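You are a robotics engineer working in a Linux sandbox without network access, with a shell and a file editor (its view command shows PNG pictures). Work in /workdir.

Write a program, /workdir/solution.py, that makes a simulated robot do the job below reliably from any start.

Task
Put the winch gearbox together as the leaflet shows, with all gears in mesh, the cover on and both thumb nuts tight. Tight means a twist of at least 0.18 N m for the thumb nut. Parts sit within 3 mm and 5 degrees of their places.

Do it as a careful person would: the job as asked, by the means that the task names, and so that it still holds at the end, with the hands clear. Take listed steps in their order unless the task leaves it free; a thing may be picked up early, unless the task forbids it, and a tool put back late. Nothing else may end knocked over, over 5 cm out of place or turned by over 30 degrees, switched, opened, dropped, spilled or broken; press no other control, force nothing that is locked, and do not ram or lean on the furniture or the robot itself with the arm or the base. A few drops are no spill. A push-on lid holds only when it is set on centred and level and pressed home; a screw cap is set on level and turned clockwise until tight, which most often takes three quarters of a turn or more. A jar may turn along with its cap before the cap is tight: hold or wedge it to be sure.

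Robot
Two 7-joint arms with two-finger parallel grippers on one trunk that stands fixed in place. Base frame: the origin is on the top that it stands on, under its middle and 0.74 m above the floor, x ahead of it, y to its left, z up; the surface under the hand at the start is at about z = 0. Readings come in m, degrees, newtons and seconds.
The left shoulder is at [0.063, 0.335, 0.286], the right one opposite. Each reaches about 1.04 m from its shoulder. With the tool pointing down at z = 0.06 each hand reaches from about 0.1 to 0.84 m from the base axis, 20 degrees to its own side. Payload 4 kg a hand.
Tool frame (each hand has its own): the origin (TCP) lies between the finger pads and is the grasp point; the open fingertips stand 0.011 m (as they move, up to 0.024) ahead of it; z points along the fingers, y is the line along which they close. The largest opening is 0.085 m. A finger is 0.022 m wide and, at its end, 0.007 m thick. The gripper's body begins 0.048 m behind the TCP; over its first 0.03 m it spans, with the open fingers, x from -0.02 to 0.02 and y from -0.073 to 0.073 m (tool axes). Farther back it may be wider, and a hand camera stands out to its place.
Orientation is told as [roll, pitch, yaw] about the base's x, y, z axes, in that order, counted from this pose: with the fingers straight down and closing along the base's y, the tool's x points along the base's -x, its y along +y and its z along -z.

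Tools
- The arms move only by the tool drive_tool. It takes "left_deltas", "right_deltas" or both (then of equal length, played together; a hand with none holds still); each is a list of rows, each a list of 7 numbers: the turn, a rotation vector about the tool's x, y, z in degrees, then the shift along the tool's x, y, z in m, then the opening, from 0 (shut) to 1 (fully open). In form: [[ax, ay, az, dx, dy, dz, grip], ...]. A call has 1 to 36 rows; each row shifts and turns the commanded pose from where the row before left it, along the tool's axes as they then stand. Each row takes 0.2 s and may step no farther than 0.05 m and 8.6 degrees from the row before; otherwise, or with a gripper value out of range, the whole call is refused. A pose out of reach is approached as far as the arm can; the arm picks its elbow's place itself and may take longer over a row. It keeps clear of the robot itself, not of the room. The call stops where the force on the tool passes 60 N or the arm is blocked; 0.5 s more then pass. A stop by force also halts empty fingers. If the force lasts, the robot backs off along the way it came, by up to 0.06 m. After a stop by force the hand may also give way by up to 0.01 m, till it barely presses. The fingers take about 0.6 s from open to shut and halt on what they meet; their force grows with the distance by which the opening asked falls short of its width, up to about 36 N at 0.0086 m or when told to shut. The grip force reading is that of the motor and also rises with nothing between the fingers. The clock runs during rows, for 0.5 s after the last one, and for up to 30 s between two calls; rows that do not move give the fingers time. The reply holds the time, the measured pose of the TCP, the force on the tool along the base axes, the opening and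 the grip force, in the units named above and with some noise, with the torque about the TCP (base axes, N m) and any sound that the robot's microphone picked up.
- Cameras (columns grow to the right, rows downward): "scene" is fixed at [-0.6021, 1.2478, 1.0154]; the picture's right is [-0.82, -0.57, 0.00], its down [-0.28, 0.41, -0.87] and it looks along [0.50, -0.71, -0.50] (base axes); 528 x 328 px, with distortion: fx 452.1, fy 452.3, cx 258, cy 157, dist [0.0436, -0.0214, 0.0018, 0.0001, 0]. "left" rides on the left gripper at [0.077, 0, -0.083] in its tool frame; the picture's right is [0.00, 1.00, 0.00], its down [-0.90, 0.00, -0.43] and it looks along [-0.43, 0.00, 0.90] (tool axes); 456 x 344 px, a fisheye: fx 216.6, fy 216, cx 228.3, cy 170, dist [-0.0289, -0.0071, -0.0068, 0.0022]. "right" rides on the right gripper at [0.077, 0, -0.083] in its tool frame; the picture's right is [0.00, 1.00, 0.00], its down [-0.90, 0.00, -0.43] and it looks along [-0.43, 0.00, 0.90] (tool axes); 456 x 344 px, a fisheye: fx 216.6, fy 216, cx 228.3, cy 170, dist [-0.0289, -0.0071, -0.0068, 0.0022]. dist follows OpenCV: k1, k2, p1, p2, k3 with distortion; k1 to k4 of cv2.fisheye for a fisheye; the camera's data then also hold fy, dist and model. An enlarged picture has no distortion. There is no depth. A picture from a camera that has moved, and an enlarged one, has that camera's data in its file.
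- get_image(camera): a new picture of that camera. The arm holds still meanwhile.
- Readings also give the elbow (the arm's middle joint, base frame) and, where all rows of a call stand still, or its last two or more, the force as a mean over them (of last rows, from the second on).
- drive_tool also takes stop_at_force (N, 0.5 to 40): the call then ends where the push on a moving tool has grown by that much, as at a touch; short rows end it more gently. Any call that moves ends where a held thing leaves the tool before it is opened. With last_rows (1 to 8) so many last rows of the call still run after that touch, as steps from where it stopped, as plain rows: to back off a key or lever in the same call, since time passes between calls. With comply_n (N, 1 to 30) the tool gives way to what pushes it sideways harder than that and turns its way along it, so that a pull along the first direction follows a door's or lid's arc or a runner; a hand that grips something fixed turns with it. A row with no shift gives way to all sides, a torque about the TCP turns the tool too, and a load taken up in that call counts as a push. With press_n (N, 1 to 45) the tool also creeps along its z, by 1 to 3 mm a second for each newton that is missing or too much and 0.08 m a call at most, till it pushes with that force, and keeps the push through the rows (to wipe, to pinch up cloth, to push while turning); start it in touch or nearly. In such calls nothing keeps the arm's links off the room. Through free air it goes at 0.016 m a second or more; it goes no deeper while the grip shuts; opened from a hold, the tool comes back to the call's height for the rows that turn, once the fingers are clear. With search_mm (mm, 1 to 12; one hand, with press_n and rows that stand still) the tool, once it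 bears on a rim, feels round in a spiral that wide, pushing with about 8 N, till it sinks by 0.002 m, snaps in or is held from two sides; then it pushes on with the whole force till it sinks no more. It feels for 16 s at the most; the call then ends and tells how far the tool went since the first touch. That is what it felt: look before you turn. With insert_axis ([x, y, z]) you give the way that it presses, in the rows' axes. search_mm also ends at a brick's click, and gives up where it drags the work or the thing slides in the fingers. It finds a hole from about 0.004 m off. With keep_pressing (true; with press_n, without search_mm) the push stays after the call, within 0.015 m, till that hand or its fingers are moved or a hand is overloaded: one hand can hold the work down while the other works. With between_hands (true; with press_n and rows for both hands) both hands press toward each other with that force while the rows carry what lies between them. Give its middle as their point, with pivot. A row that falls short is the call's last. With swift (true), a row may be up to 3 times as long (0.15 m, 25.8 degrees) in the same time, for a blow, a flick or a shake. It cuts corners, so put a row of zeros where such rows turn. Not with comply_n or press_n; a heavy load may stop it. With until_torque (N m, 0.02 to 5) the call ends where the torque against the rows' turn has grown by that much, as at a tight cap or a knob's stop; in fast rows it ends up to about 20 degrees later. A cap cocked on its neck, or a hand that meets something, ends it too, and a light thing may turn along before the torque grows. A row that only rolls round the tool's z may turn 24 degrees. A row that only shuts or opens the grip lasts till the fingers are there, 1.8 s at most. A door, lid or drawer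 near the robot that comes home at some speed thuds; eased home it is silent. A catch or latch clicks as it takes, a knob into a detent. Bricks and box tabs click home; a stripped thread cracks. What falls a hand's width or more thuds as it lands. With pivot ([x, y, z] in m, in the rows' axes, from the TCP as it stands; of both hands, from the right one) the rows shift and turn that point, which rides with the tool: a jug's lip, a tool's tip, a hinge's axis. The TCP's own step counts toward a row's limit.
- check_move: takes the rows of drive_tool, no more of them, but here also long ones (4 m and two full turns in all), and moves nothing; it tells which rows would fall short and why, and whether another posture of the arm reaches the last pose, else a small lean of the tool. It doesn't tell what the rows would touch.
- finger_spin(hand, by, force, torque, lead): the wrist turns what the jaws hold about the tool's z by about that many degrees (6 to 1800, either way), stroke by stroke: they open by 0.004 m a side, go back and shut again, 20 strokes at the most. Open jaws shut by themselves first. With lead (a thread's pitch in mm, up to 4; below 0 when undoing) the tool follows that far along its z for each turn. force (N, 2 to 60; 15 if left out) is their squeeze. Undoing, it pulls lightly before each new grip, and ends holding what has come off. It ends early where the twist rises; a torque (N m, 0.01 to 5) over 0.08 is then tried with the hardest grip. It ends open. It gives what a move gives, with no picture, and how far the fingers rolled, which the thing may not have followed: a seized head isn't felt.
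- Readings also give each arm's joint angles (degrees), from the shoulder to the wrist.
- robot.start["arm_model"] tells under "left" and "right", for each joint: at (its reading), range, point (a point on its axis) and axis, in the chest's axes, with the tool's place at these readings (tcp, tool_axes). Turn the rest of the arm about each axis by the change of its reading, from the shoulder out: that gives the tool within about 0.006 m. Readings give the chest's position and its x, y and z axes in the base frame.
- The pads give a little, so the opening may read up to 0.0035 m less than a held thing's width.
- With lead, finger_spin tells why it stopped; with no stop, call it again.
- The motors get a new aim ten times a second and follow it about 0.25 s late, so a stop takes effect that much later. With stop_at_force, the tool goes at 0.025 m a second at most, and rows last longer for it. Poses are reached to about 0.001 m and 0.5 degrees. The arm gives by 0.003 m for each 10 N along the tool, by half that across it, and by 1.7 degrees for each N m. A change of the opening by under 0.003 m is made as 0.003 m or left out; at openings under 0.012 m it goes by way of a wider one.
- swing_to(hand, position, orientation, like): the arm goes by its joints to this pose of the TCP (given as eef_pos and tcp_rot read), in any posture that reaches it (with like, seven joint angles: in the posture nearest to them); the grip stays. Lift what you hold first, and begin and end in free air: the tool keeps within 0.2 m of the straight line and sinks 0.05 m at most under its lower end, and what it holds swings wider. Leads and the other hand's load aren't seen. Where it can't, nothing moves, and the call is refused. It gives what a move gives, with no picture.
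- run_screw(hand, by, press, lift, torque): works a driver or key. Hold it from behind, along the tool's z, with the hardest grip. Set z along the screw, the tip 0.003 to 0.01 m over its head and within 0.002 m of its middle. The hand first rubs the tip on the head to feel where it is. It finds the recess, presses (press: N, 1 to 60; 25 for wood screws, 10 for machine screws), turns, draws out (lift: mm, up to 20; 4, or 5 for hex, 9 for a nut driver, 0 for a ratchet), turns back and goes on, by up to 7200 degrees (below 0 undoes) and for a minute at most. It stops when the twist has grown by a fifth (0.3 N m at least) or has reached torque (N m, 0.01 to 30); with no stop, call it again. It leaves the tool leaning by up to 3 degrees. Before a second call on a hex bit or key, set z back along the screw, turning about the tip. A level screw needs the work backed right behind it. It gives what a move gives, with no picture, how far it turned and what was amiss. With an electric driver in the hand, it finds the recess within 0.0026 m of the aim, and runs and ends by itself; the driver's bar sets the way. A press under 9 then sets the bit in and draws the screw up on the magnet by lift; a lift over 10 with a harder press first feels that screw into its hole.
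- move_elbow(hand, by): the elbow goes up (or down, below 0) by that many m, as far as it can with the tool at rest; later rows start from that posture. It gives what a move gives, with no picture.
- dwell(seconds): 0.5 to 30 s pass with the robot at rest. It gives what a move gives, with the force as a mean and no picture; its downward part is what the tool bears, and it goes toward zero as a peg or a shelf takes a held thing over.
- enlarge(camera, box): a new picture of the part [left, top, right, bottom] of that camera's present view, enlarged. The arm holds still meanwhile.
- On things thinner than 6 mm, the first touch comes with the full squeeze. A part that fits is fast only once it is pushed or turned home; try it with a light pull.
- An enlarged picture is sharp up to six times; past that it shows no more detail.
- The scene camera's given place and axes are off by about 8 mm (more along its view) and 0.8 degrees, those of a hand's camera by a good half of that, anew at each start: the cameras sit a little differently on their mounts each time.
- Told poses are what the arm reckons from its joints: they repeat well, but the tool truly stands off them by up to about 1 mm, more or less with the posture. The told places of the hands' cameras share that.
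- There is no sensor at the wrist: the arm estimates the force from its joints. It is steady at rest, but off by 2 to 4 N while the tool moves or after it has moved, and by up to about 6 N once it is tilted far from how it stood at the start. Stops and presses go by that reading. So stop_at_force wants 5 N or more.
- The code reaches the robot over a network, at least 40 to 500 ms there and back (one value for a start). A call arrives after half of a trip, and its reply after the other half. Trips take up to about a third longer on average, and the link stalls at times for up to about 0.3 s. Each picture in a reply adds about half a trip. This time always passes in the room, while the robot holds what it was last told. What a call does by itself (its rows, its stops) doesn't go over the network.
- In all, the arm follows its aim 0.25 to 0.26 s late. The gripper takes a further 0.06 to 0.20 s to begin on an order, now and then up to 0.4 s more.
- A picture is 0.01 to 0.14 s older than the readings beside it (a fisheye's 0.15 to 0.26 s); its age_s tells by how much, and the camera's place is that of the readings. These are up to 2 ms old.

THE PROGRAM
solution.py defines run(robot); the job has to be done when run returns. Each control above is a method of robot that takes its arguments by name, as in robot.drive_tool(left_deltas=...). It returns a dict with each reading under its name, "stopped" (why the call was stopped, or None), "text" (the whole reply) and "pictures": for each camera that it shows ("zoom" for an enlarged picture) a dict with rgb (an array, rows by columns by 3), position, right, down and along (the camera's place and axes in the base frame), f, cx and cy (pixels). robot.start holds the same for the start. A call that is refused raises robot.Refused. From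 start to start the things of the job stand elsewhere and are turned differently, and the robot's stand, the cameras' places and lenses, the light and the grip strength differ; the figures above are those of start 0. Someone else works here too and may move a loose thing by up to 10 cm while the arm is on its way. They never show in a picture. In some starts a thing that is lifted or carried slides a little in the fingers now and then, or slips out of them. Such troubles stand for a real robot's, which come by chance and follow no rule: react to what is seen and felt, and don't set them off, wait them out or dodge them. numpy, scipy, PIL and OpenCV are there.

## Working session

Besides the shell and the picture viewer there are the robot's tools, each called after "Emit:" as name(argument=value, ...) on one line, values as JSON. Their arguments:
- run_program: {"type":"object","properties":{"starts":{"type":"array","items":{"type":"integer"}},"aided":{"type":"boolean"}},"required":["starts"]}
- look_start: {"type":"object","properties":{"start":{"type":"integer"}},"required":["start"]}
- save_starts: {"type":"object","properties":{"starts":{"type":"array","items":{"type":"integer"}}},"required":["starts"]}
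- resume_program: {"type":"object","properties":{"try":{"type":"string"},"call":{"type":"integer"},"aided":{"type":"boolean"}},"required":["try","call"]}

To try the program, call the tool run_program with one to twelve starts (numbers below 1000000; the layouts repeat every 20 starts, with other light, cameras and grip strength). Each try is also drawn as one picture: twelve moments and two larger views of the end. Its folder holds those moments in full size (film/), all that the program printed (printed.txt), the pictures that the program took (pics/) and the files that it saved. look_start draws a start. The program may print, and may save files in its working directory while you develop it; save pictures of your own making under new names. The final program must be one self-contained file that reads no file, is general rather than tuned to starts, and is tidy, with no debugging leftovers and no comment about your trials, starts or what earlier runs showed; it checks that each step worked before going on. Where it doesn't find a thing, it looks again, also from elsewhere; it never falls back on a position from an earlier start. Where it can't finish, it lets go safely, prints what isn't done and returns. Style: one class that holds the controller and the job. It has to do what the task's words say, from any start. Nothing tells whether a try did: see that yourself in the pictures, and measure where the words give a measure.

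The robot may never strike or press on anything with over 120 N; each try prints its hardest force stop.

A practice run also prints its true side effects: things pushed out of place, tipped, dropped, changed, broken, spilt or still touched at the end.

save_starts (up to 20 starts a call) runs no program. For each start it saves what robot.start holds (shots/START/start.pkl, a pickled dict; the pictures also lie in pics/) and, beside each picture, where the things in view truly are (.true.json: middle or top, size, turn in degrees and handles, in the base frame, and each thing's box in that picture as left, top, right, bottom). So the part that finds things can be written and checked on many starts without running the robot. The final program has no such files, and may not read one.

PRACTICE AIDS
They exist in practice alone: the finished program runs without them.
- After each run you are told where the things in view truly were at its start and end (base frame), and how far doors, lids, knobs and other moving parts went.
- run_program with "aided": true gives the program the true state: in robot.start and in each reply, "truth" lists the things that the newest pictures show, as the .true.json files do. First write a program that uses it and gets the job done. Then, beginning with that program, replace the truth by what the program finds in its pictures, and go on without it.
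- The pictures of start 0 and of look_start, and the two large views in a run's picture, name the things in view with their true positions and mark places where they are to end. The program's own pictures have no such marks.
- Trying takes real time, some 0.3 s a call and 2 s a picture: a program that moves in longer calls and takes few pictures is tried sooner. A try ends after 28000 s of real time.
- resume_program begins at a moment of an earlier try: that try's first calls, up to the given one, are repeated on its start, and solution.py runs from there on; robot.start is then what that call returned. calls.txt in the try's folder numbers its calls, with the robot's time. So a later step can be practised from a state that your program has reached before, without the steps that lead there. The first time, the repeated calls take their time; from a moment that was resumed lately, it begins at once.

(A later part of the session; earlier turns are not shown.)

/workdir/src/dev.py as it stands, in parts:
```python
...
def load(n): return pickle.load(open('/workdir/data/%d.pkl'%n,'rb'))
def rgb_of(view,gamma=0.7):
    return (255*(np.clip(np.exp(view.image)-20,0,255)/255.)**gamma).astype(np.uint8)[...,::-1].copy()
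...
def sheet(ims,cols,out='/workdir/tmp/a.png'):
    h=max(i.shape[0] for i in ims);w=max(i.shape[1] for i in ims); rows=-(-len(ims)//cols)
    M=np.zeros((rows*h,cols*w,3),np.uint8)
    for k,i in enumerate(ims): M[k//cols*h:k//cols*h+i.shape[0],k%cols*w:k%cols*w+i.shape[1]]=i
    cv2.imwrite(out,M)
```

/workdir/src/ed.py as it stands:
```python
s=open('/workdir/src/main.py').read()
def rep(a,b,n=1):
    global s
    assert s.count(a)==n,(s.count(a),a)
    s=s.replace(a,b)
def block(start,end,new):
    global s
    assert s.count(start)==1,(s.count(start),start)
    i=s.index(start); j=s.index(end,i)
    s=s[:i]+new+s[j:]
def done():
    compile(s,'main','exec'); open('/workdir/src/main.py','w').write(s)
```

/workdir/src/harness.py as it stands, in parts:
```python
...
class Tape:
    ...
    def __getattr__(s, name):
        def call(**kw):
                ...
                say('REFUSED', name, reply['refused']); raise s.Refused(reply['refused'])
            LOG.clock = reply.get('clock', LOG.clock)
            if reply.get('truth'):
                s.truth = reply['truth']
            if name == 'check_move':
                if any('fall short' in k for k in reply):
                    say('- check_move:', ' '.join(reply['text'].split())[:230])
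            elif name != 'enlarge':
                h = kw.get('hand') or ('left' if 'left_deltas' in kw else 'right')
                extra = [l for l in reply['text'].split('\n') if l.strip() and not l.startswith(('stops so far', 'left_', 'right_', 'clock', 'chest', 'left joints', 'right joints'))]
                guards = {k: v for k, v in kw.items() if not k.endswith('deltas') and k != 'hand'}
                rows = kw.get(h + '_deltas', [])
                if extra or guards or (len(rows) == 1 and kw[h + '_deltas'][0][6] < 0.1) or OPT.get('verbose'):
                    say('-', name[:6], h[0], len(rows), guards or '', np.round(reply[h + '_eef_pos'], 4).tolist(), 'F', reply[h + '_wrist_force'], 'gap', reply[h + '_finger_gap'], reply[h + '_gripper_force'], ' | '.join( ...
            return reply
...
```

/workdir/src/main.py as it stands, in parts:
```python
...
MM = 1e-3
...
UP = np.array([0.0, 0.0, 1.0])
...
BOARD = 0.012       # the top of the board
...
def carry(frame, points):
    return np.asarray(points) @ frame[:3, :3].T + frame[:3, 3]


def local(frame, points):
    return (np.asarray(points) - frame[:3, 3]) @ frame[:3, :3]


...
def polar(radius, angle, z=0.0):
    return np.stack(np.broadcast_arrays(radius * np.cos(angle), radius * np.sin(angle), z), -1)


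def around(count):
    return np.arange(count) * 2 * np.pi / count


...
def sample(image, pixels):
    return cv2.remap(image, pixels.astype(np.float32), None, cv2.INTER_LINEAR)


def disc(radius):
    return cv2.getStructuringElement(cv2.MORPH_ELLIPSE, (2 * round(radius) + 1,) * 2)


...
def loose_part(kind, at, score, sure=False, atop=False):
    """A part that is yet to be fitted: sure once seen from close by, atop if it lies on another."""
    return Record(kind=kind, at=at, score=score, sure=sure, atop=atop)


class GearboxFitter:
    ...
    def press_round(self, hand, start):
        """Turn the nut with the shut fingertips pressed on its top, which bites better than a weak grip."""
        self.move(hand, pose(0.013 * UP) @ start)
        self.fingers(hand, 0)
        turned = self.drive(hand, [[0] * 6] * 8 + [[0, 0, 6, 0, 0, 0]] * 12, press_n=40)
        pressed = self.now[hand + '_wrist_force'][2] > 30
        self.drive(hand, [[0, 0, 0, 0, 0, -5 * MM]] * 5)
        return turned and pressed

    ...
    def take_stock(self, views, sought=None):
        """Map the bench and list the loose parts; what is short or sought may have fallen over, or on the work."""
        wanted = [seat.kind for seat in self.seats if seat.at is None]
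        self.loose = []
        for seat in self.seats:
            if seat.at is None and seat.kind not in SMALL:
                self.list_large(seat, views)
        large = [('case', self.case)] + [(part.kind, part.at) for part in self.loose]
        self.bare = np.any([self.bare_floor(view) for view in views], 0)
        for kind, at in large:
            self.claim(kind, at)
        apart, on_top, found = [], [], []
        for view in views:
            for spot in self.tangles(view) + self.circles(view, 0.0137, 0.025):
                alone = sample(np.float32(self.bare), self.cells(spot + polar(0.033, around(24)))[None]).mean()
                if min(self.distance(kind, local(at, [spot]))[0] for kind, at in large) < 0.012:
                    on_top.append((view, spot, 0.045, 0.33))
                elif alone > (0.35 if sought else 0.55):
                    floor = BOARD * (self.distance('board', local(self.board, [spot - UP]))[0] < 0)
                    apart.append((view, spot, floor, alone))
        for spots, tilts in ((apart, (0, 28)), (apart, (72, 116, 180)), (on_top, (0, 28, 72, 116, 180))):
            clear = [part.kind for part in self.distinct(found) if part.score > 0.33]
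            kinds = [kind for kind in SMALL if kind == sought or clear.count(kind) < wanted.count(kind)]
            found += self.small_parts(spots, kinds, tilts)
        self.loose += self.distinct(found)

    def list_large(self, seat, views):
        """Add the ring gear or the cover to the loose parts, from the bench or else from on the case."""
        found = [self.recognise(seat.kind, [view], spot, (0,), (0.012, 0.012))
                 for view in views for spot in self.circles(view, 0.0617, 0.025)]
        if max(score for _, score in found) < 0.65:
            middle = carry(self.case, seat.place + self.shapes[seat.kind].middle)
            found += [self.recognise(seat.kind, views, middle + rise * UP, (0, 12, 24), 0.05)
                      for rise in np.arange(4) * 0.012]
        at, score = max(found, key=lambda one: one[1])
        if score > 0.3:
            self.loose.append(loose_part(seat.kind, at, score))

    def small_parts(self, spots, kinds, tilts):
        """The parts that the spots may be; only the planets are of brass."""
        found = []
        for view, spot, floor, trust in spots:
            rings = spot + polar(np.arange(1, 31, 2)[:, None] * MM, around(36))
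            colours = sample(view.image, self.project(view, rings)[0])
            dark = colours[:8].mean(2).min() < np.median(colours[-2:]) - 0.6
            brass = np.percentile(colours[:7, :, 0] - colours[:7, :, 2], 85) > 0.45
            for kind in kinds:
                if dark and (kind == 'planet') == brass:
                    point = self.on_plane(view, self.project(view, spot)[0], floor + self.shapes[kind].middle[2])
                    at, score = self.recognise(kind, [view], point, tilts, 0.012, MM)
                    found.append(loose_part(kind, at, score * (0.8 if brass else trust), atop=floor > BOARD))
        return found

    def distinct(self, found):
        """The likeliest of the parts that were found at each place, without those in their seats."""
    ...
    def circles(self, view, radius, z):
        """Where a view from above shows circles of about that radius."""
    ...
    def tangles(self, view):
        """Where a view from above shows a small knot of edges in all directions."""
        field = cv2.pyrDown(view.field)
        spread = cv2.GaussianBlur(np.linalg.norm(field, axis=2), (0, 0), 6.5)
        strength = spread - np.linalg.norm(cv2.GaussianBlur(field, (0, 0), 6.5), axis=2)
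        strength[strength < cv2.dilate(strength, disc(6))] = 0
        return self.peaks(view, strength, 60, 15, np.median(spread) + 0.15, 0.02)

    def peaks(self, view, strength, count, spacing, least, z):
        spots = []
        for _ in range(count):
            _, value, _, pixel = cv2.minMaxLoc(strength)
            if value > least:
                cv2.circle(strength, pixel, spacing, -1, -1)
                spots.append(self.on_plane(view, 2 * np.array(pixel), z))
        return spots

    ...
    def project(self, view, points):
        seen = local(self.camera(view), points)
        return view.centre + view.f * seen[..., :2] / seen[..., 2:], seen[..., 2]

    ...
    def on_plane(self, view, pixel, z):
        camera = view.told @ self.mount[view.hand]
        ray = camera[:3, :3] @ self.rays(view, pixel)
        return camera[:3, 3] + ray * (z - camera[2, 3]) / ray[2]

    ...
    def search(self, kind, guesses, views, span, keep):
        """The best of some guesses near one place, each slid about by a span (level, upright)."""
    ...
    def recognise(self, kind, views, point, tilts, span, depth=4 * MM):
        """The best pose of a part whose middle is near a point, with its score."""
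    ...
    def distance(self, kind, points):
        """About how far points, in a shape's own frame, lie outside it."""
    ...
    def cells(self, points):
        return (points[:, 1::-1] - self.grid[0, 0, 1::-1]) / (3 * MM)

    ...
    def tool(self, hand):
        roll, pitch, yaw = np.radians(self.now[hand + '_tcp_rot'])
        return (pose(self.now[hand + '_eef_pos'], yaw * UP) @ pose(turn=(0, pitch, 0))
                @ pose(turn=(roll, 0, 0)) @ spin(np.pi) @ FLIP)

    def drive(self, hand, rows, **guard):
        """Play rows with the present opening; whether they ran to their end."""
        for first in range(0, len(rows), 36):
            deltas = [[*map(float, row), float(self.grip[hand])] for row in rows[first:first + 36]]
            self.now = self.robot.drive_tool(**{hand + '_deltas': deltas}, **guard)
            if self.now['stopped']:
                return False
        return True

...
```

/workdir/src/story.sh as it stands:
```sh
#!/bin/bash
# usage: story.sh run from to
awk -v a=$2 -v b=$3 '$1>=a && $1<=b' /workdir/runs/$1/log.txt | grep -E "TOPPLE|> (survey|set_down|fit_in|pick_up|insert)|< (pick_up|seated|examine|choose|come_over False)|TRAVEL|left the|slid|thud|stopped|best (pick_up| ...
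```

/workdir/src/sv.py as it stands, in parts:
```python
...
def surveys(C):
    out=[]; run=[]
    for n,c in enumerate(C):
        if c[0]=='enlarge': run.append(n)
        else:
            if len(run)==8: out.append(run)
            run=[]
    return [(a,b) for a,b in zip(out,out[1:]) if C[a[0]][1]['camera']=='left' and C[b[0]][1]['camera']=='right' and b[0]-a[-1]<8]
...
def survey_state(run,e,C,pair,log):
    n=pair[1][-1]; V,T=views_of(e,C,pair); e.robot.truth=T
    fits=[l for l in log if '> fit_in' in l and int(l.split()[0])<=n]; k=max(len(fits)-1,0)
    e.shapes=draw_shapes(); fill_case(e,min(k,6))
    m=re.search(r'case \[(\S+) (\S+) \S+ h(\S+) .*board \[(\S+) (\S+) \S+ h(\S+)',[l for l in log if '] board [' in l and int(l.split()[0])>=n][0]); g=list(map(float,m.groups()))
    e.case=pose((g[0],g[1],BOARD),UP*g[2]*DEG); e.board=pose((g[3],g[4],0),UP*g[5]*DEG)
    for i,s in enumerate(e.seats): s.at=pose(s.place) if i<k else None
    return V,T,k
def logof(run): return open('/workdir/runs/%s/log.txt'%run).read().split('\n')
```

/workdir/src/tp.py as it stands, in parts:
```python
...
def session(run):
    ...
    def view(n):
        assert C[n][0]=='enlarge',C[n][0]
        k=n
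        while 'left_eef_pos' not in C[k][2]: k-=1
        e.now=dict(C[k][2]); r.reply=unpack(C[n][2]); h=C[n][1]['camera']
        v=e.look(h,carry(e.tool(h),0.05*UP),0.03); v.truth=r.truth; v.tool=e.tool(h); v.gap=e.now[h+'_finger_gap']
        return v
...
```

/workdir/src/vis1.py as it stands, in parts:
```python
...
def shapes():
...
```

View /workdir/tmp/a.png

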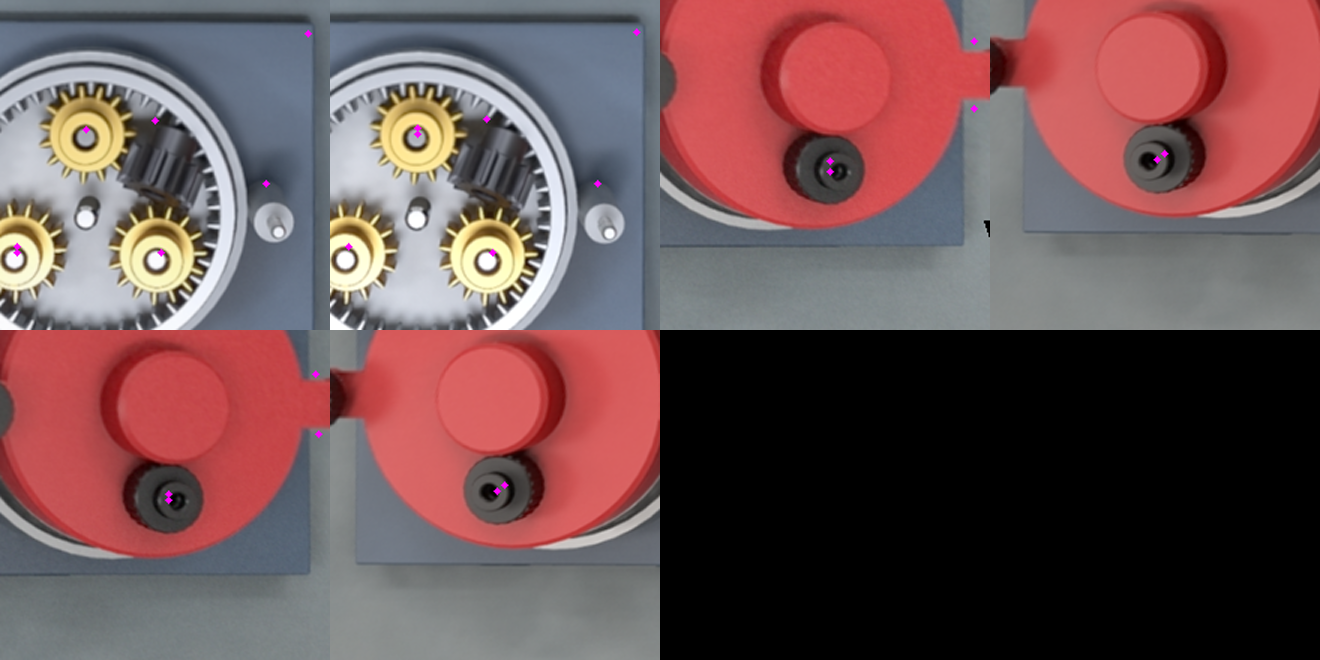

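```bash
cd /workdir/runs; for r in 018* 019* 021* 024*; do awk -v r=$r '/> (fit_in|pick_up|insert|come_over|set_down|tighten)/{sub(/^ *[0-9]+ +[0-9.]+ +[0-9]+ +> /,""); if($1=="fit_in"){part=$2" "$3} else {st=$1}; next} /left the tool/{match($0,/\[[^]]*\]/); print r, $1, part, st, substr($0,RSTART,RLENGTH)}' $r/log.txt; done | grep -v "ring gear"
```

```text
018_start21 835  788 [0.3412, -0.0264, 0.1298]
018_start21 908  879 [0.3419, -0.1784, 0.1274]
018_start29 54  45 [0.2889, 0.0731, 0.15]
018_start29 302  294 [0.2476, -0.4383, 0.0774]
019_start55 219 cover  pick_up [0.3073, -0.4054, 0.1054]
021_start61 105 planet gear pick_up [0.3925, 0.2413, 0.1278]
021_start61 364 thumb nut pick_up [0.1829, -0.2196, 0.0821]
021_start61 395 thumb nut pick_up [0.1831, -0.225, 0.0956]
021_start64 150 sun gear pick_up [0.2034, -0.2615, 0.1298]
021_start65 130 planet gear pick_up [0.3107, 0.3138, 0.1046]
021_start65 177 planet gear come_over [0.3393, 0.0309, 0.1509]
021_start67 101 planet gear pick_up [0.4267, 0.2343, 0.1504]
021_start67 203 cover  pick_up [0.3364, -0.3412, 0.1507]
021_start67 234 cover  pick_up [0.335, -0.3413, 0.1056]
021_start69 208 sun gear pick_up [0.2214, -0.0434, 0.1499]
021_start69 240 sun gear pick_up [0.2174, -0.0444, 0.1151]
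021_start69 271 sun gear pick_up [0.2183, -0.0437, 0.0961]
021_start72 104 planet gear come_over [0.2061, -0.1794, 0.1501]
021_start78 105 planet gear pick_up [0.4212, 0.223, 0.1316]
021_start78 435 thumb nut set_down [0.1421, -0.1111, 0.1497]
024_start81 104 planet gear come_over [0.3022, 0.0325, 0.1483]
024_start81 239 planet gear pick_up [0.3522, 0.0871, 0.1324]
024_start81 273 planet gear set_down [0.3705, 0.0848, 0.1503]
024_start81 380 planet gear set_down [0.378, 0.0673, 0.0785]
024_start81 666 thumb nut set_down [0.3701, -0.2747, 0.1487]
024_start95 77 planet gear pick_up [0.3416, 0.1903, 0.1177]
024_start95 263 cover  pick_up [0.3063, -0.4079, 0.15]
024_start96 127 planet gear pick_up [0.2607, 0.192, 0.149]
024_start96 159 planet gear pick_up [0.2597, 0.2002, 0.0968]
```

```bash
cd /workdir/src; python3 - <<'EOF'
import pickle,numpy as np
D=pickle.load(open('/workdir/tmp/b1a.pkl','rb'))+pickle.load(open('/workdir/tmp/b1b.pkl','rb'))
G={}
for d in D:
    if d['oncase']: continue
    k=d['t']['name'] if d['t'] else 'junk'
    c=d['colours'][:7]
    G.setdefault(k,[]).append([np.percentile(c[...,0]-c[...,2],85),np.percentile(c[...,1]-c[...,2],85),np.percentile(np.minimum(c[...,0],c[...,1])-c[...,2],85)])
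for i,f in enumerate(('R-B','G-B','min-B')):
    print(f)
    for k,v in G.items():
        x=np.array(v)[:,i]; print('   %-12s n%5d'%(k,len(x)),np.round(np.percentile(x,[0,1,5,25,50,75,85,95,99,100]),2))
EOF
```

```text
R-B
   planet gear  n  402 [0.72 0.83 0.88 1.   1.09 1.22 1.26 1.34 1.42 1.53]
   sun gear     n  111 [-0.17 -0.16 -0.14 -0.05 -0.02  0.01  0.03  0.06  0.12  0.38]
   junk         n 4573 [-0.73 -0.27 -0.17 -0.03  0.08  0.4   0.81  1.1   1.21  1.33]
   thumb nut    n  375 [-0.16 -0.13 -0.07 -0.    0.03  0.07  0.08  0.11  0.14  0.17]
G-B
   planet gear  n  402 [0.54 0.58 0.64 0.73 0.79 0.86 0.91 1.   1.08 1.14]
   sun gear     n  111 [-0.1  -0.09 -0.07 -0.03 -0.01  0.01  0.03  0.05  0.07  0.07]
   junk         n 4573 [-0.34 -0.09 -0.03  0.03  0.08  0.17  0.2   0.32  0.64  0.94]
   thumb nut    n  375 [-0.06 -0.04 -0.03  0.01  0.04  0.06  0.11  0.16  0.17  0.21]
min-B
   planet gear  n  402 [0.54 0.58 0.64 0.73 0.79 0.86 0.91 1.   1.08 1.14]
   sun gear     n  111 [-0.17 -0.16 -0.14 -0.05 -0.03 -0.    0.    0.04  0.06  0.07]
   junk         n 4573 [-0.73 -0.27 -0.17 -0.04  0.04  0.09  0.13  0.31  0.64  0.94]
   thumb nut    n  375 [-0.16 -0.13 -0.07 -0.01  0.02  0.04  0.05  0.07  0.08  0.09]
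```

```bash
cd /workdir/src; python3 - <<'EOF'
from ed import *
rep("np.percentile(colours[:7, :, 0] - colours[:7, :, 2], 85) > 0.45","np.percentile(colours[:7, :, 1] - colours[:7, :, 2], 85) > 0.37")
rep("""            for spot in self.tangles(view) + self.circles(view, 0.0137, 0.025):
                alone = sample(np.float32(self.bare), self.cells(spot + polar(0.033, around(24)))[None]).mean()
                if min(self.distance(kind, local(at, [spot]))[0] for kind, at in large) < 0.012:
                    on_top.append((view, spot, 0.045, 0.33))
                elif alone > (0.35 if sought else 0.55):
                    floor = BOARD * (self.distance('board', local(self.board, [spot - UP]))[0] < 0)
                    apart.append((view, spot, floor, alone))
""","""            for spot in self.tangles(view) + self.circles(view, 0.0137, 0.025) + self.blots(view):
                floor = self.floor(view, spot, large + [('board', self.board)])
                alone = sample(np.float32(self.bare), self.cells(spot + polar(0.033, around(24)))[None]).mean()
                if min(self.distance(kind, local(at, [spot]))[0] for kind, at in large) < 0.012:
                    on_top.append((view, spot, floor, 0.5))
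                elif alone > (0.35 if sought else 0.55):
                    apart.append((view, spot, floor, alone))
""")
rep("""    def list_large(self, seat, views):""","""    def floor(self, view, spot, things):
        \"\"\"The height at which the line of sight through a spot meets one of some things, or else the bench.\"\"\"
        heights = np.arange(0.1, 0, -MM)
        sight = self.on_plane(view, self.project(view, spot)[0], heights[:, None])
        hit = np.any([self.distance(kind, local(at, sight)) < MM / 2 for kind, at in things], 0)
        return heights[hit].max(initial=0)

    def list_large(self, seat, views):""")
rep("""    def peaks(self, view, strength, count, spacing, least, z):""","""    def blots(self, view):
        \"\"\"Where a view from above shows a small dark patch.\"\"\"
        shade = cv2.pyrDown(view.image).mean(2).clip(3)
        strength = cv2.GaussianBlur(shade, (0, 0), 18) - cv2.GaussianBlur(shade, (0, 0), 6)
        strength[strength < cv2.dilate(strength, disc(6))] = 0
        return self.peaks(view, strength, 20, 15, 0.35, 0.02)

    def peaks(self, view, strength, count, spacing, least, z):""")
rep("atop=floor > BOARD)","atop=floor > 2 * BOARD)")
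done()
EOF
cat > b4.py <<'EOF'
from sv import *
for run,centre in (('024_start98',(0.314,-0.233,0.061)),('024_start86',(0.307,0,0.084))):
    e,C,view=session(run); S=surveys(C)
    for i in (-2,-1):
        V,T,k=survey_state(run,e,C,S[i],logof(run))
        for v in V:
            B=e.blots(v); p=e.project(v,np.array(centre))[0]
            d=[np.linalg.norm(e.project(v,b)[0]-p)*0.7 for b in B]
            print(run,i,len(B),len(e.tangles(v)),'nearest blot %.0f mm rank %d'%(min(d),np.argmin(d)),'floor',e.floor(v,B[np.argmin(d)],[('case',e.case),('board',e.board)]))
EOF
python3 b4.py; (python3 w6.py 1 024_start98 024_start87 024_start90 > /tmp/w6a.txt 2>&1 &) ; timeout 500 python3 w6.py 1 024_start86 | cut -c1-330; cut -c1-330 /tmp/w6a.txt
```

```text
024_start98 -2 8 33 nearest blot 93 mm rank 2 floor 0.05799999999999997
024_start98 -2 12 33 nearest blot 9 mm rank 3 floor 0.03999999999999995
024_start98 -1 8 37 nearest blot 94 mm rank 2 floor 0.05699999999999997
024_start98 -1 11 31 nearest blot 10 mm rank 3 floor 0.03999999999999995
024_start86 -2 7 28 nearest blot 4 mm rank 3 floor 0.07499999999999998
024_start86 -2 9 26 nearest blot 15 mm rank 3 floor 0.07499999999999998
024_start86 -1 8 29 nearest blot 5 mm rank 3 floor 0.07499999999999998
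024_start86 -1 8 24 nearest blot 12 mm rank 2 floor 0.07499999999999998
024_start86 25 ring gear 11s nut 0.93, nut 0.92, planet 0.55, sun 0.54, planet 0.53, Jn0.52, planet 0.48 t22/23, Jn0.32, Jn0.31, Jn0.27, Jn0.25, Jn0.16, Jn0.15  
024_start86 150 planet gear 3 9s nut 0.93, nut 0.90, sun 0.55, Jn0.53, planet 0.52 t179/180, ^Jn0.38, Jp0.32, ^Jp0.31, ^Jp0.30, Jn0.30, ^Jp0.28, ^Jp0.26, ^Jp0.24, Jn0.23, Jn0.23, Js0.19, Js0.15  
024_start86 192 planet gear 3 11s nut 0.91, nut 0.89, sun 0.55, planet 0.54 t179/180, Jn0.50, ^Jn0.44, Jn0.36, ^Jp0.29, Jp0.27, Jp0.27, Jn0.27, Jn0.26, Jn0.25, Js0.23, Jn0.23, Js0.21, Jn0.20, Jn0.17, Js0.16, Jn0.16, Jn0.16 MISSED [('planet gear', [0.325, 0.029, 0.054], 0)]
024_start86 243 planet gear 3 10s nut 0.91, nut 0.89, nut!WRONG 0.75 t18/180, sun 0.54, Jn0.48, Jn0.32, Jn0.29, Jp0.27, Jn0.25, Jn0.25, Jn0.24, ^Jp0.23, ^Jp0.23, ^Jp0.22, Js0.19, Jn0.17, Jn0.16  
024_start86 285 planet gear 3 13s nut 0.91, nut 0.91, sun 0.55, planet 0.52 t178/180, Jn0.51, ^Jp0.33, ^Jp0.31, Jn0.30, Jn0.30, Jn0.29, Jp0.29, ^Jp0.26, ^Jp0.24, Jn0.24, Js0.20, ^Jp0.18, Jn0.16  
024_start86 340 planet gear 3 16s nut 0.90, nut 0.90, planet 0.54 t178/180, sun 0.52, Jn0.50, Jn0.34, Jp0.27, Jn0.26, Jn0.26, Jn0.25, Jn0.24, Jp0.23, ^Jp0.22, ^Jp0.22, Js0.20, Js0.18, Jp0.18, Jn0.17, Jn0.15, Jn0.15  
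024_start86 397 planet gear 3 12s nut 0.91, nut 0.88, sun 0.54, Jn0.50, planet 0.45 t178/180, Jn0.29, Jp0.28, Jn0.27, Jp0.27, Jn0.24, ^Jp0.20, Jn0.19, Jn0.17, Jn0.16, Jn0.16  
024_start86 457 planet gear 3 13s nut 0.93, nut 0.91, sun 0.56, Jn0.51, planet 0.46 t178/180, ^Jp0.34, Jn0.32, ^Jp0.31, Jn0.30, ^Jp0.28, ^Jp0.28, Jn0.27, Jn0.25, Jn0.21, ^Jp0.21, Js0.20, Jn0.18 MISSED [('planet gear', [0.325, 0.029, 0.054], 0)]
024_start86 717 thumb nut 2 7s Jn0.52, Jn0.49, Jn0.44, ^nut 0.41 t179/180, Jn0.36, Jn0.33, Jn0.32, Jn0.31, Jn0.31, Jn0.30, Jn0.30, Jn0.29, Jn0.26, Jn0.24, ^Jn0.24, Jn0.23, ^Jn0.22, ^Jn0.22, Jn0.16 MISSED [('sun gear', [0.342, 0.001, 0.054], 0), ('planet gear', [0.325, -0.029, 0.054], 0), ('planet gear', [0.325, 0.03, 0.054], 0),
024_start86 743 thumb nut 2 5s Jn0.53, Jn0.42, ^nut 0.41 t179/180, Jn0.41, Jn0.37, Jn0.35, Jn0.31, Jn0.31, Jn0.28, Jn0.27, Jn0.27, Jn0.25, Jn0.24, Jn0.24, Jn0.23, Jn0.23, Jn0.15 MISSED [('sun gear', [0.342, 0.001, 0.054], 0), ('planet gear', [0.325, -0.029, 0.054], 0), ('planet gear', [0.325, 0.03, 0.054], 0), ('planet gear', [0
024_start86 772 thumb nut 2 7s ^Jn0.86, Jn0.72, ^Jn0.59, Jn0.52, Jn0.51, Jn0.50, Jn0.45, ^Jn0.44, Jn0.43, Jn0.43, ^nut 0.39 t178/180, Jn0.38, Jn0.38, Jn0.35, Jn0.31, Jn0.31, Jn0.29, Jn0.29, Jn0.27, Jn0.26, Jn0.25, Jn0.24, Jn0.23, ^Jn0.22, Jn0.21, Jn0.17 MISSED [('sun gear', [0.342, 0.001, 0.054], 0), ('planet gear', [0.325, -0.0
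024_start86 797 thumb nut 2 5s Jn0.50, Jn0.50, Jn0.42, ^nut 0.40 t178/180, Jn0.40, Jn0.40, Jn0.38, Jn0.37, Jn0.34, Jn0.33, Jn0.32, Jn0.31, Jn0.29, Jn0.27, Jn0.26, Jn0.24, Jn0.24, ^Jn0.22, Jn0.22, ^Jn0.21, Jn0.16 MISSED [('sun gear', [0.342, 0.001, 0.054], 0), ('planet gear', [0.325, -0.029, 0.054], 0), ('planet gear', [0.325, 0.
024_start86 900 thumb nut 2 5s Jn0.50, Jn0.45, Jn0.45, ^nut 0.42 t179/180, Jn0.35, Jn0.32, Jn0.32, Jn0.30, Jn0.28, Jn0.28, Jn0.27, Jn0.27, Jn0.25, Jn0.25, Jn0.24, Jn0.24, Jn0.21, Jn0.17 MISSED [('sun gear', [0.342, 0.001, 0.054], 0), ('planet gear', [0.325, -0.029, 0.054], 0), ('planet gear', [0.325, 0.03, 0.054], 0), ('thumb nu
024_start86 975 thumb nut 2 6s Jn0.51, Jn0.50, Jn0.43, Jn0.42, Jn0.41, Jn0.41, Jn0.40, ^nut 0.39 t178/180, Jn0.33, Jn0.32, Jn0.30, Jn0.29, Jn0.26, Jn0.25, Jn0.25, Jn0.22, ^Jn0.22, Jn0.21, Jn0.19, Jn0.17 MISSED [('sun gear', [0.342, 0.001, 0.054], 0), ('planet gear', [0.325, -0.029, 0.054], 0), ('planet gear', [0.325, 0.03, 0.054
024_start86 1073 thumb nut 2 6s Jn0.53, Jn0.51, Jn0.41, Jn0.40, ^nut 0.40 t178/180, Jn0.38, Jn0.37, ^Jn0.36, Jn0.35, Jn0.35, Jn0.34, Jn0.31, Jn0.28, Jn0.27, Jn0.27, Jn0.25, Jn0.23, ^Jn0.21 MISSED [('sun gear', [0.342, 0.001, 0.054], 0), ('planet gear', [0.325, -0.029, 0.054], 0), ('planet gear', [0.325, 0.03, 0.054], 0), ('plane
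024_start98 24 ring gear 12s nut 0.89, nut 0.79 t5/180, sun 0.58, planet 0.54 t27/27, planet 0.53 t17/17, planet 0.51 t26/26, Jn0.34, Jn0.30, Jn0.29, Jn0.25, Js0.21, Jn0.20, Js0.18, Jp0.18, Jn0.18, Jn0.18, Jn0.16, Js0.15  
024_start98 189 planet gear 3 14s nut 0.85, nut 0.75 t4/180, sun 0.59, planet 0.38 t86/90, Jp0.37, Jp0.32, Js0.28, Jn0.28, Jn0.26, Jp0.25, Jn0.22, Jn0.20, Jn0.20, Jn0.20, Js0.18, Jn0.16, Js0.16, Js0.16  
024_start98 270 sun gear 16s nut 0.89, nut 0.75 t6/180, Jn0.65, Js0.40, Js0.39, Js0.35, Js0.33, Jn0.30, Js0.29, Js0.29, Js0.28, Js0.28, Js0.28, ^Js0.28, ^Js0.26, Js0.25, Js0.22, ^Js0.22, Js0.21, Js0.20, Jn0.19, Js0.18, ^sun 0.18 t68/112, Js0.16, Js0.16, ^Js0.15  
024_start98 330 sun gear 12s nut 0.90, nut 0.75 t1/180, Js0.43, Js0.41, Js0.37, Js0.37, Js0.32, Js0.32, Js0.31, Js0.30, Js0.29, Js0.28, ^Js0.27, ^Js0.26, Js0.23, Js0.22, ^sun 0.21 t110/112, Jn0.21, Js0.20, Js0.18, Js0.17, ^Js0.17, Js0.16  
024_start98 425 sun gear 14s nut 0.88, nut 0.75 t5/180, Js0.47, Js0.42, Js0.40, Js0.38, Js0.36, Js0.33, Js0.33, Js0.32, Js0.31, Js0.30, Js0.28, Js0.28, Jn0.27, Jn0.26, ^sun 0.26 t111/112, Jn0.21, Js0.21, Js0.20, ^Js0.20, ^Js0.19, Js0.19, Js0.19, ^Js0.18, Js0.18, ^Js0.17, ^Js0.17  
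024_start98 522 sun gear 16s nut 0.89, nut 0.76 t6/180, Js0.42, Js0.38, Js0.37, Js0.36, Js0.36, Js0.35, Js0.34, Js0.32, ^Js0.31, Jn0.31, Js0.28, ^Js0.27, Js0.27, Js0.25, Js0.25, ^Js0.25, ^Js0.24, Js0.23, Js0.22, Js0.20, ^sun 0.19 t110/112, Js0.19, Js0.17, ^Js0.17, ^Js0.16  
024_start98 613 sun gear 18s nut 0.89, nut 0.76 t6/180, Js0.42, Js0.41, Js0.39, Js0.36, Js0.35, Js0.32, Js0.31, Js0.31, ^Js0.29, Js0.29, Jn0.27, ^Js0.27, ^Js0.26, Js0.25, Js0.24, Js0.23, Js0.23, Js0.22, ^Js0.22, ^Js0.20, Js0.19, Js0.19, Js0.19, ^sun 0.19 t109/112, Js0.19, Jn0.18, Js0.17, ^Js0.16, ^Js0.16, Js0.15  
024_start87 25 ring gear 8s nut 0.78, nut 0.67, sun 0.60, planet 0.55, planet 0.52, planet 0.51, Jn0.44, Jn0.28, Jn0.24, Jn0.19, Jn0.18  
024_start87 90 ring gear 9s nut 0.71, nut 0.68, sun 0.62, planet 0.54, planet 0.52, planet 0.52, Jn0.44, Jn0.29, Jn0.24, Jn0.17, Js0.16  
024_start87 199 planet gear 3 10s nut 0.93, nut 0.76, sun 0.60, ^planet 0.53 t179/180, Jn0.41, Jp0.33, ^Jp0.29, ^Jp0.26, Jn0.24, ^Jp0.22, Jn0.21, Jn0.19, Jn0.19, Jn0.17, Jn0.15  
024_start87 259 planet gear 3 13s nut 0.74, nut 0.69, sun 0.60, ^planet 0.46 t177/180, Jn0.45, Jp0.34, Jp0.31, ^Jp0.28, Jn0.28, ^Jp0.27, ^Jp0.26, Jn0.25, Jn0.20, Jn0.18  
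```

```bash
cd /workdir/src; python3 - <<'EOF'
from ed import *
block("""        \"\"\"The parts that the spots may be; only the planets are of brass.\"\"\"""","    def distinct(",'''        """The parts that the spots may be."""
        found = []
        for (view, spot, floor, trust), kind in product(spots, kinds):
            middle = self.shapes[kind].middle
            if self.coloured_like(kind, view, spot):
                point = self.on_plane(view, self.project(view, spot)[0], floor + middle[2])
                at, score = self.recognise(kind, [view], point, tilts, 0.012, MM)
                if self.coloured_like(kind, view, carry(at, middle)):
                    found.append(loose_part(kind, at, score * (0.8 if kind == 'planet' else trust), atop=floor > 0.03))
        return found

    def coloured_like(self, kind, view, spot):
        """Whether a spot has some dark in it, and brass just if a planet is meant."""
        rings = spot + polar(np.arange(1, 31, 2)[:, None] * MM, around(36))
        colours = sample(view.image, self.project(view, rings)[0])
        dark = colours[:8].mean(2).min() < np.median(colours[-2:]) - 0.6
        brass = np.percentile(colours[:7, :, 1] - colours[:7, :, 2], 85) > 0.37
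        return dark and brass == (kind == 'planet')

''')
done()
EOF
./story.sh 024_start86 120 540 170 | grep -v "examine" | head -90
```

```text
120 < choose opt c4.6 [0.2963 0.3817 0.0345 az-60.0 t16.4]
122 best pick_up planet [0.2911 0.3800 0.0092 h23.6 t23.2] s0.67 TRUE d[0.2, 1.3, 0.6] dyaw 0.6 tilt 23
126 best in_hand planet [0.2911 0.3811 0.1245 h23.4 t23.1] s0.69 TRUE d[0.1, 1.4, 0.9] dyaw 0.4 tilt 23
126 < pick_up True
127 < choose opt c0.6 [0.3864 0.1659 0.1168 az-84.3 t57.1]
128 TOPPLE planet  [0.3896 0.1430 0.1058 h-4.1 t87.0]
130 > survey
155 > pick_up left planet[0.3851 0.1841 0.0391 az0.3 t0.3] s0.81
156 < choose opt c14.9 [0.3923 0.1928 0.0444 az50.2 t40.2]
158 best pick_up planet [0.3854 0.1840 0.0402 az0.3 t0.3] s0.67 TRUE d[0.4, -0.1, 0.7] dyaw -7.1 tilt 180
162 best in_hand planet [0.3856 0.1831 0.1445 az0.5 t1.0] s0.68 TRUE d[-0.5, 0.3, 1.0] dyaw 6.2 tilt 179
162 < pick_up True
162 > set_down
163 < choose opt c10.3 [0.3901 0.1999 0.0424 az-83.9 t58.0]
165 best in_hand planet [0.3915 0.1938 0.0671 h149.9 t81.7] s0.73 TRUE d[0.5, 1.6, 0.0] dyaw -2.1 tilt 82
172 > survey planet
206 > pick_up left planet[0.4005 0.1495 0.0399 az-3.3 t0.4] s0.78
207 < choose opt c14.9 [0.4031 0.1605 0.0452 az76.7 t40.4]
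209 best pick_up planet [0.4008 0.1492 0.0401 az-3.4 t0.4] s0.62 TRUE d[-0.1, 0.1, 0.6] dyaw -11.4 tilt 180
213 best in_hand planet [0.4009 0.1494 0.1435 az-2.6 t0.4] s0.58 TRUE d[-0.1, 0.5, 1.0] dyaw 4.5 tilt 180
213 < pick_up True
213 > set_down
214 < choose opt c10.5 [0.3896 0.2401 0.0412 az-79.8 t58.0]
216 best in_hand planet [0.3906 0.2334 0.0669 h-179.8 t81.3] s0.73 TRUE d[0.2, 1.3, -0.0] dyaw -4.8 tilt 81
223 > survey planet
265 > survey planet
303 > pick_up left planet[0.4052 0.1896 0.0394 az8.7 t0.6] s0.82
304 < choose opt c15.2 [0.4064 0.1816 0.0474 az-81.4 t39.5]
306 best pick_up planet [0.4056 0.1899 0.0402 az8.7 t0.6] s0.74 TRUE d[-0.4, 0.7, 0.7] dyaw -7.8 tilt 180
310 best in_hand planet [0.4063 0.1891 0.1428 az8.7 t0.6] s0.75 TRUE d[0.2, -0.1, 1.3] dyaw 3.3 tilt 180
310 < pick_up True
310 > set_down
311 < choose opt c10.3 [0.3935 0.2010 0.0384 az-89.0 t58.0]
313 best in_hand planet [0.3939 0.1938 0.0678 h0.2 t82.1] s0.75 TRUE d[1.0, 1.4, 0.6] dyaw 1.2 tilt 82
320 > survey planet
359 > pick_up left planet[0.3987 0.1496 0.0395 az17.3 t0.8] s0.74
360 < choose opt c14.9 [0.4013 0.1606 0.0447 az77.4 t40.8]
362 best pick_up planet [0.3991 0.1494 0.0402 az17.2 t0.8] s0.59 TRUE d[-0.0, 0.2, 0.7] dyaw -4.0 tilt 180
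366 best in_hand planet [0.3993 0.1492 0.1447 az17.3 t0.2] s0.56 TRUE d[0.3, 0.3, 1.2] dyaw -5.2 tilt 180
366 < pick_up True
366 > set_down
367 < choose opt c10.2 [0.3937 0.1800 0.0428 az-89.8 t58.0]
369 best in_hand planet [0.3939 0.1735 0.0668 h149.8 t80.8] s0.72 TRUE d[0.8, 2.2, 0.9] dyaw 0.8 tilt 81
376 > survey planet
420 > pick_up left planet[0.3938 0.1281 0.0397 az18.4 t0.5] s0.79
421 < choose opt c14.9 [0.3979 0.1386 0.0450 az68.3 t40.5]
423 best pick_up planet [0.3942 0.1284 0.0403 az18.5 t0.5] s0.62 TRUE d[0.2, 0.3, 0.8] dyaw 8.4 tilt 180
427 best in_hand planet [0.3930 0.1286 0.1442 az18.3 t0.8] s0.59 TRUE d[0.2, 0.6, 1.7] dyaw -0.9 tilt 179
427 < pick_up True
427 > set_down
428 < choose opt c10.5 [0.3895 0.2201 0.0425 az-78.5 t58.0]
430 best in_hand planet [0.3914 0.2139 0.0655 h150.3 t81.3] s0.75 TRUE d[-0.1, 1.8, 0.5] dyaw 0.3 tilt 82
437 > survey planet
481 > pick_up left planet[0.3983 0.1694 0.0399 az13.5 t0.3] s0.80
482 < choose opt c14.9 [0.4015 0.1802 0.0452 az73.5 t40.3]
484 best pick_up planet [0.3987 0.1691 0.0403 az13.5 t0.3] s0.67 TRUE d[-0.3, 0.0, 0.8] dyaw 5.4 tilt 180
488 best in_hand planet [0.3998 0.1704 0.1455 az13.8 t0.2] s0.60 TRUE d[-0.1, 1.4, 2.0] dyaw 2.3 tilt 180
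488 < pick_up True
488 > set_down
489 < choose opt c10.2 [0.3939 0.1993 0.0407 az-90.5 t58.0]
491 best in_hand planet [0.3943 0.1931 0.0663 h150.2 t81.7] s0.75 TRUE d[0.4, 1.8, 0.3] dyaw 10.2 tilt 82
498 > pick_up left planet[0.3935 0.1841 0.0371 h6.9 t104.1] s0.70
499 < choose opt c7.6 [0.3913 0.1692 0.0510 az-90.4 t25.1]
501 best pick_up planet [0.3938 0.1846 0.0374 h6.6 t104.1] s0.71 TRUE d[-0.3, 0.5, 1.1] dyaw 6.6 tilt 104
505 best in_hand planet [0.3931 0.1844 0.1374 h6.6 t103.4] s0.68 TRUE d[0.1, 1.3, 1.3] dyaw 6.6 tilt 104
505 < pick_up True
505 > set_down
506 < choose opt c4.5 [0.3814 0.1724 0.0424 az30.2 t44.0]
508 best in_hand planet [0.3877 0.1772 0.0587 h119.6 t35.0] s0.73 TRUE d[-0.6, 1.0, -0.2] dyaw 5.6 tilt 35
515 > pick_up left planet[0.3848 0.1723 0.0120 h4.9 t0.0] s0.79
516 < choose opt c0.0 [0.3848 0.1723 0.0535 az-25.1 t0.0]
518 best pick_up planet [0.3844 0.1727 0.0125 h4.8 t0.0] s0.81 TRUE d[-0.6, 0.7, 0.0] dyaw -0.2 tilt 0
522 best in_hand planet [0.3842 0.1739 0.1117 h5.0 t0.2] s0.74 TRUE d[-0.8, 0.9, 1.2] dyaw -0.0 tilt 0
522 < pick_up True
522 > insert planet gear 3
523 < choose opt c0.0 [0.3297 -0.0300 0.0793 az60.5 t0.2]
525 best in_hand planet [0.3301 -0.0301 0.0993 h90.6 t0.3] s0.64 TRUE d[-0.9, -0.1, 0.8] dyaw -0.4 tilt 0
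529 best in_hand planet [0.3256 -0.0290 0.0712 h90.9 t0.1] s0.70 TRUE d[-0.4, 0.1, 0.7] dyaw -0.1 tilt 0
536 < seated True
536 > fit_in sun gear
```

```bash
cd /workdir/src; cat > b5.py <<'EOF'
from tp import *
run=sys.argv[1]; e,C,view=session(run); ims=[]
for a,b in zip(sys.argv[2::2],sys.argv[3::2]):
  for n in range(int(a),int(b)):
    name,kw,r=C[n]
    if name=='drive_tool':
        h='left' if 'left_deltas' in kw else 'right'
        print(n,h,len(kw[h+'_deltas']),r[h+'_eef_pos'],r[h+'_tcp_rot'],r[h+'_wrist_force'],r[h+'_finger_gap'],[l[:80] for l in r['text'].split('\n') if 'sound' in l or 'stopped' in l or 'thud' in l])
    elif name=='enlarge':
        v=view(n); im=rgb_of(v); im=cv2.resize(im,(330,330)); cv2.putText(im,str(n),(3,14),0,0.5,(0,255,255)); ims.append(im)
        print(n,[(t['name'],t['centre'],t['tilt']) for t in v.truth if t['name'] in ('planet gear','sun gear','thumb nut') and np.linalg.norm((t['centre']-v.tool[:3,3])[:2])<0.08])
sheet(ims,4)
EOF
python3 b5.py 024_start86 162 173 489 499
```

```text
162 [('planet gear', [0.386, 0.183, 0.13], 179)]
164 left 29 [0.3898, 0.1998, 0.0776] [-3.0, 57.8, 94.8] [2.0, -2.4, -2.1] 0.0412 []
165 [('planet gear', [0.393, 0.179, 0.069], 82)]
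166 left 20 [0.3898, 0.1997, 0.0435] [-3.0, 57.8, 94.8] [2.3, -2.2, -3.3] 0.0412 []
167 left 1 [0.3898, 0.1997, 0.0436] [-3.0, 57.8, 94.8] [2.1, -3.3, -1.0] 0.0528 []
168 left 13 [0.3863, 0.2181, 0.15] [-3.0, 57.8, 94.8] [1.5, -1.8, 0.2] 0.0528 []
169 left 11 [0.3984, 0.1618, 0.2297] [-0.3, 0.4, 105.0] [0.4, 0.5, 0.4] 0.0528 []
170 [('planet gear', [0.401, 0.149, 0.026], 180)]
171 left 15 [0.4113, 0.1885, 0.2299] [-0.2, -0.3, -155.1] [-1.0, 1.5, 1.4] 0.0528 []
172 [('planet gear', [0.401, 0.149, 0.026], 180)]
490 left 30 [0.3942, 0.1988, 0.0754] [-0.4, 57.8, 89.7] [1.3, -3.2, -3.2] 0.0412 []
491 [('planet gear', [0.394, 0.178, 0.068], 82)]
492 left 20 [0.3942, 0.1992, 0.0422] [-0.4, 57.8, 89.7] [1.7, -1.7, -2.6] 0.0412 []
493 left 1 [0.394, 0.1991, 0.0412] [-0.4, 57.8, 89.2] [1.3, -1.6, -2.0] 0.0524 []
494 left 14 [0.3935, 0.2176, 0.1498] [-0.4, 57.8, 89.2] [1.0, -2.6, -1.7] 0.0524 []
495 left 14 [0.4003, 0.1609, 0.23] [-0.2, 0.2, 105.3] [0.0, 1.0, -0.7] 0.0524 []
496 [('planet gear', [0.394, 0.171, 0.033], 104)]
497 left 15 [0.4118, 0.1891, 0.2305] [0.0, 0.0, -155.2] [-1.0, 1.6, -0.7] 0.0524 []
498 [('planet gear', [0.394, 0.171, 0.033], 104)]
```

View /workdir/tmp/a.png

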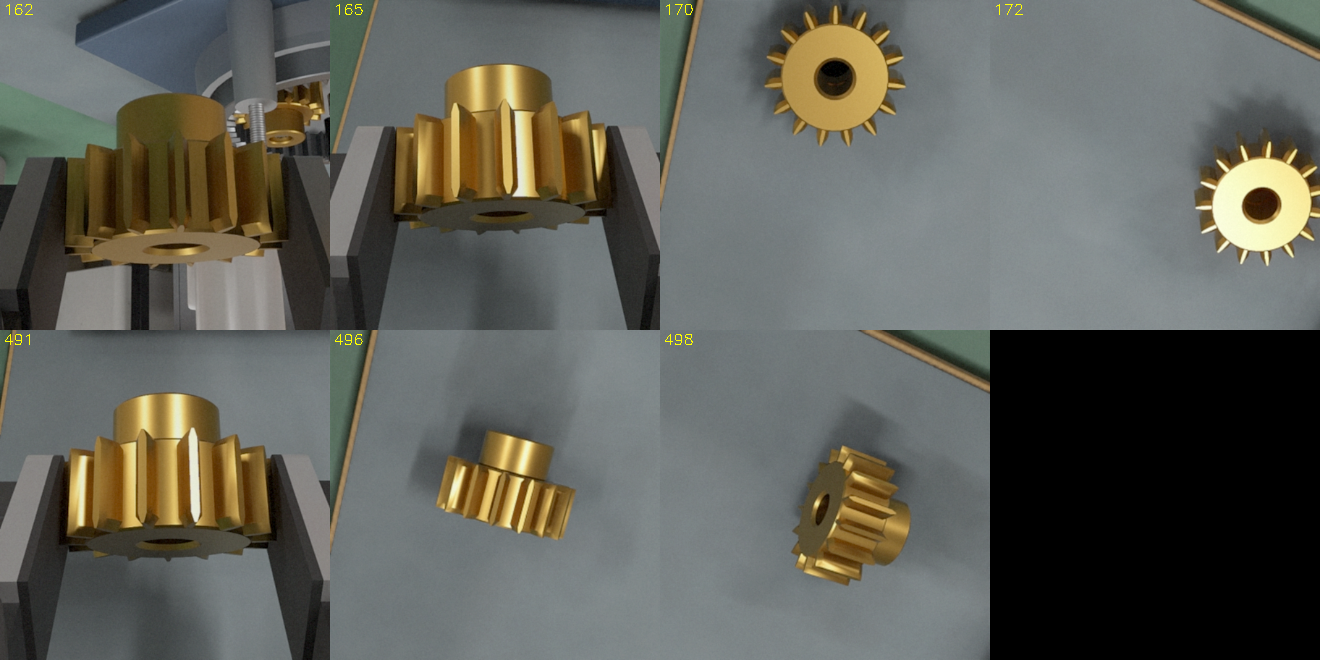

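```bash
cd /workdir/src; cat > b6.py <<'EOF'
import re,os,numpy as np
rows=[]
for run in sorted(os.listdir('/workdir/runs')):
    p='/workdir/runs/%s/log.txt'%run
    if not os.path.exists(p) or run<'018': continue
    L=open(p).read().split('\n')
    for i,l in enumerate(L):
        if '> set_down' not in l: continue
        j=next((k for k in range(i,len(L)) if '> let_go' in L[k] or '> survey' in L[k]),None)
        if j is None or 'survey' in L[j]: continue
        held=[x for x in L[i:j] if 'best in_hand' in x]
        if not held: continue
        m=re.search(r'in_hand (\w+) \[(\S+) (\S+) (\S+) .*tilt (\d+)',held[-1])
        if not m: continue
        nxt=next((x for x in L[j:] if '> pick_up' in x),None)
        if not nxt: continue
        n=re.search(r'pick_up \w+ (\w+)\[(\S+) (\S+) (\S+) (h|az)\S+ t(\S+)\]',nxt)
        t=float(n[6]); t=180-t if n[5]=='az' else t
        ch=[x for x in L[i:j] if '< choose' in x][-1]
        rows.append((m[1],int(m[5]),round(t),round(1e3*np.hypot(float(m[2])-float(n[2]),float(m[3])-float(n[3]))),run,l.split()[0],re.search(r't(\S+)\]',ch)[1]))
for r in sorted(rows):
    if r[1]>12: print(*r)
print(sum(r[1]<=12 for r in rows),'upright; of them not upright after:',[r for r in rows if r[1]<=12 and r[2]>5])
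EOF
python3 b6.py
```

```text
nut 22 0 3 019_start40 364 30.0
nut 33 0 2 024_start97 526 29.0
nut 35 38 2 024_start81 744 37.0
nut 52 0 4 024_start91 503 29.0
nut 83 88 8 024_start81 727 58.0
nut 94 88 2 024_start97 509 37.0
nut 109 15 14 019_start58 393 30.0
planet 21 0 1 024_start97 182 29.0
planet 33 0 4 024_start81 416 37.0
planet 35 0 6 024_start86 505 44.0
planet 37 0 9 024_start98 201 33.0
planet 81 179 46 024_start86 213 58.0
planet 81 180 45 024_start86 366 58.0
planet 82 104 9 024_start86 488 58.0
planet 82 179 44 024_start86 310 58.0
planet 82 180 45 024_start81 318 58.0
planet 82 180 45 024_start86 162 58.0
planet 82 180 45 024_start86 427 58.0
planet 92 90 5 024_start81 206 29.0
58 upright; of them not upright after: [('nut', 2, 6, 4, '018_start29', '443', '30.0')]
```

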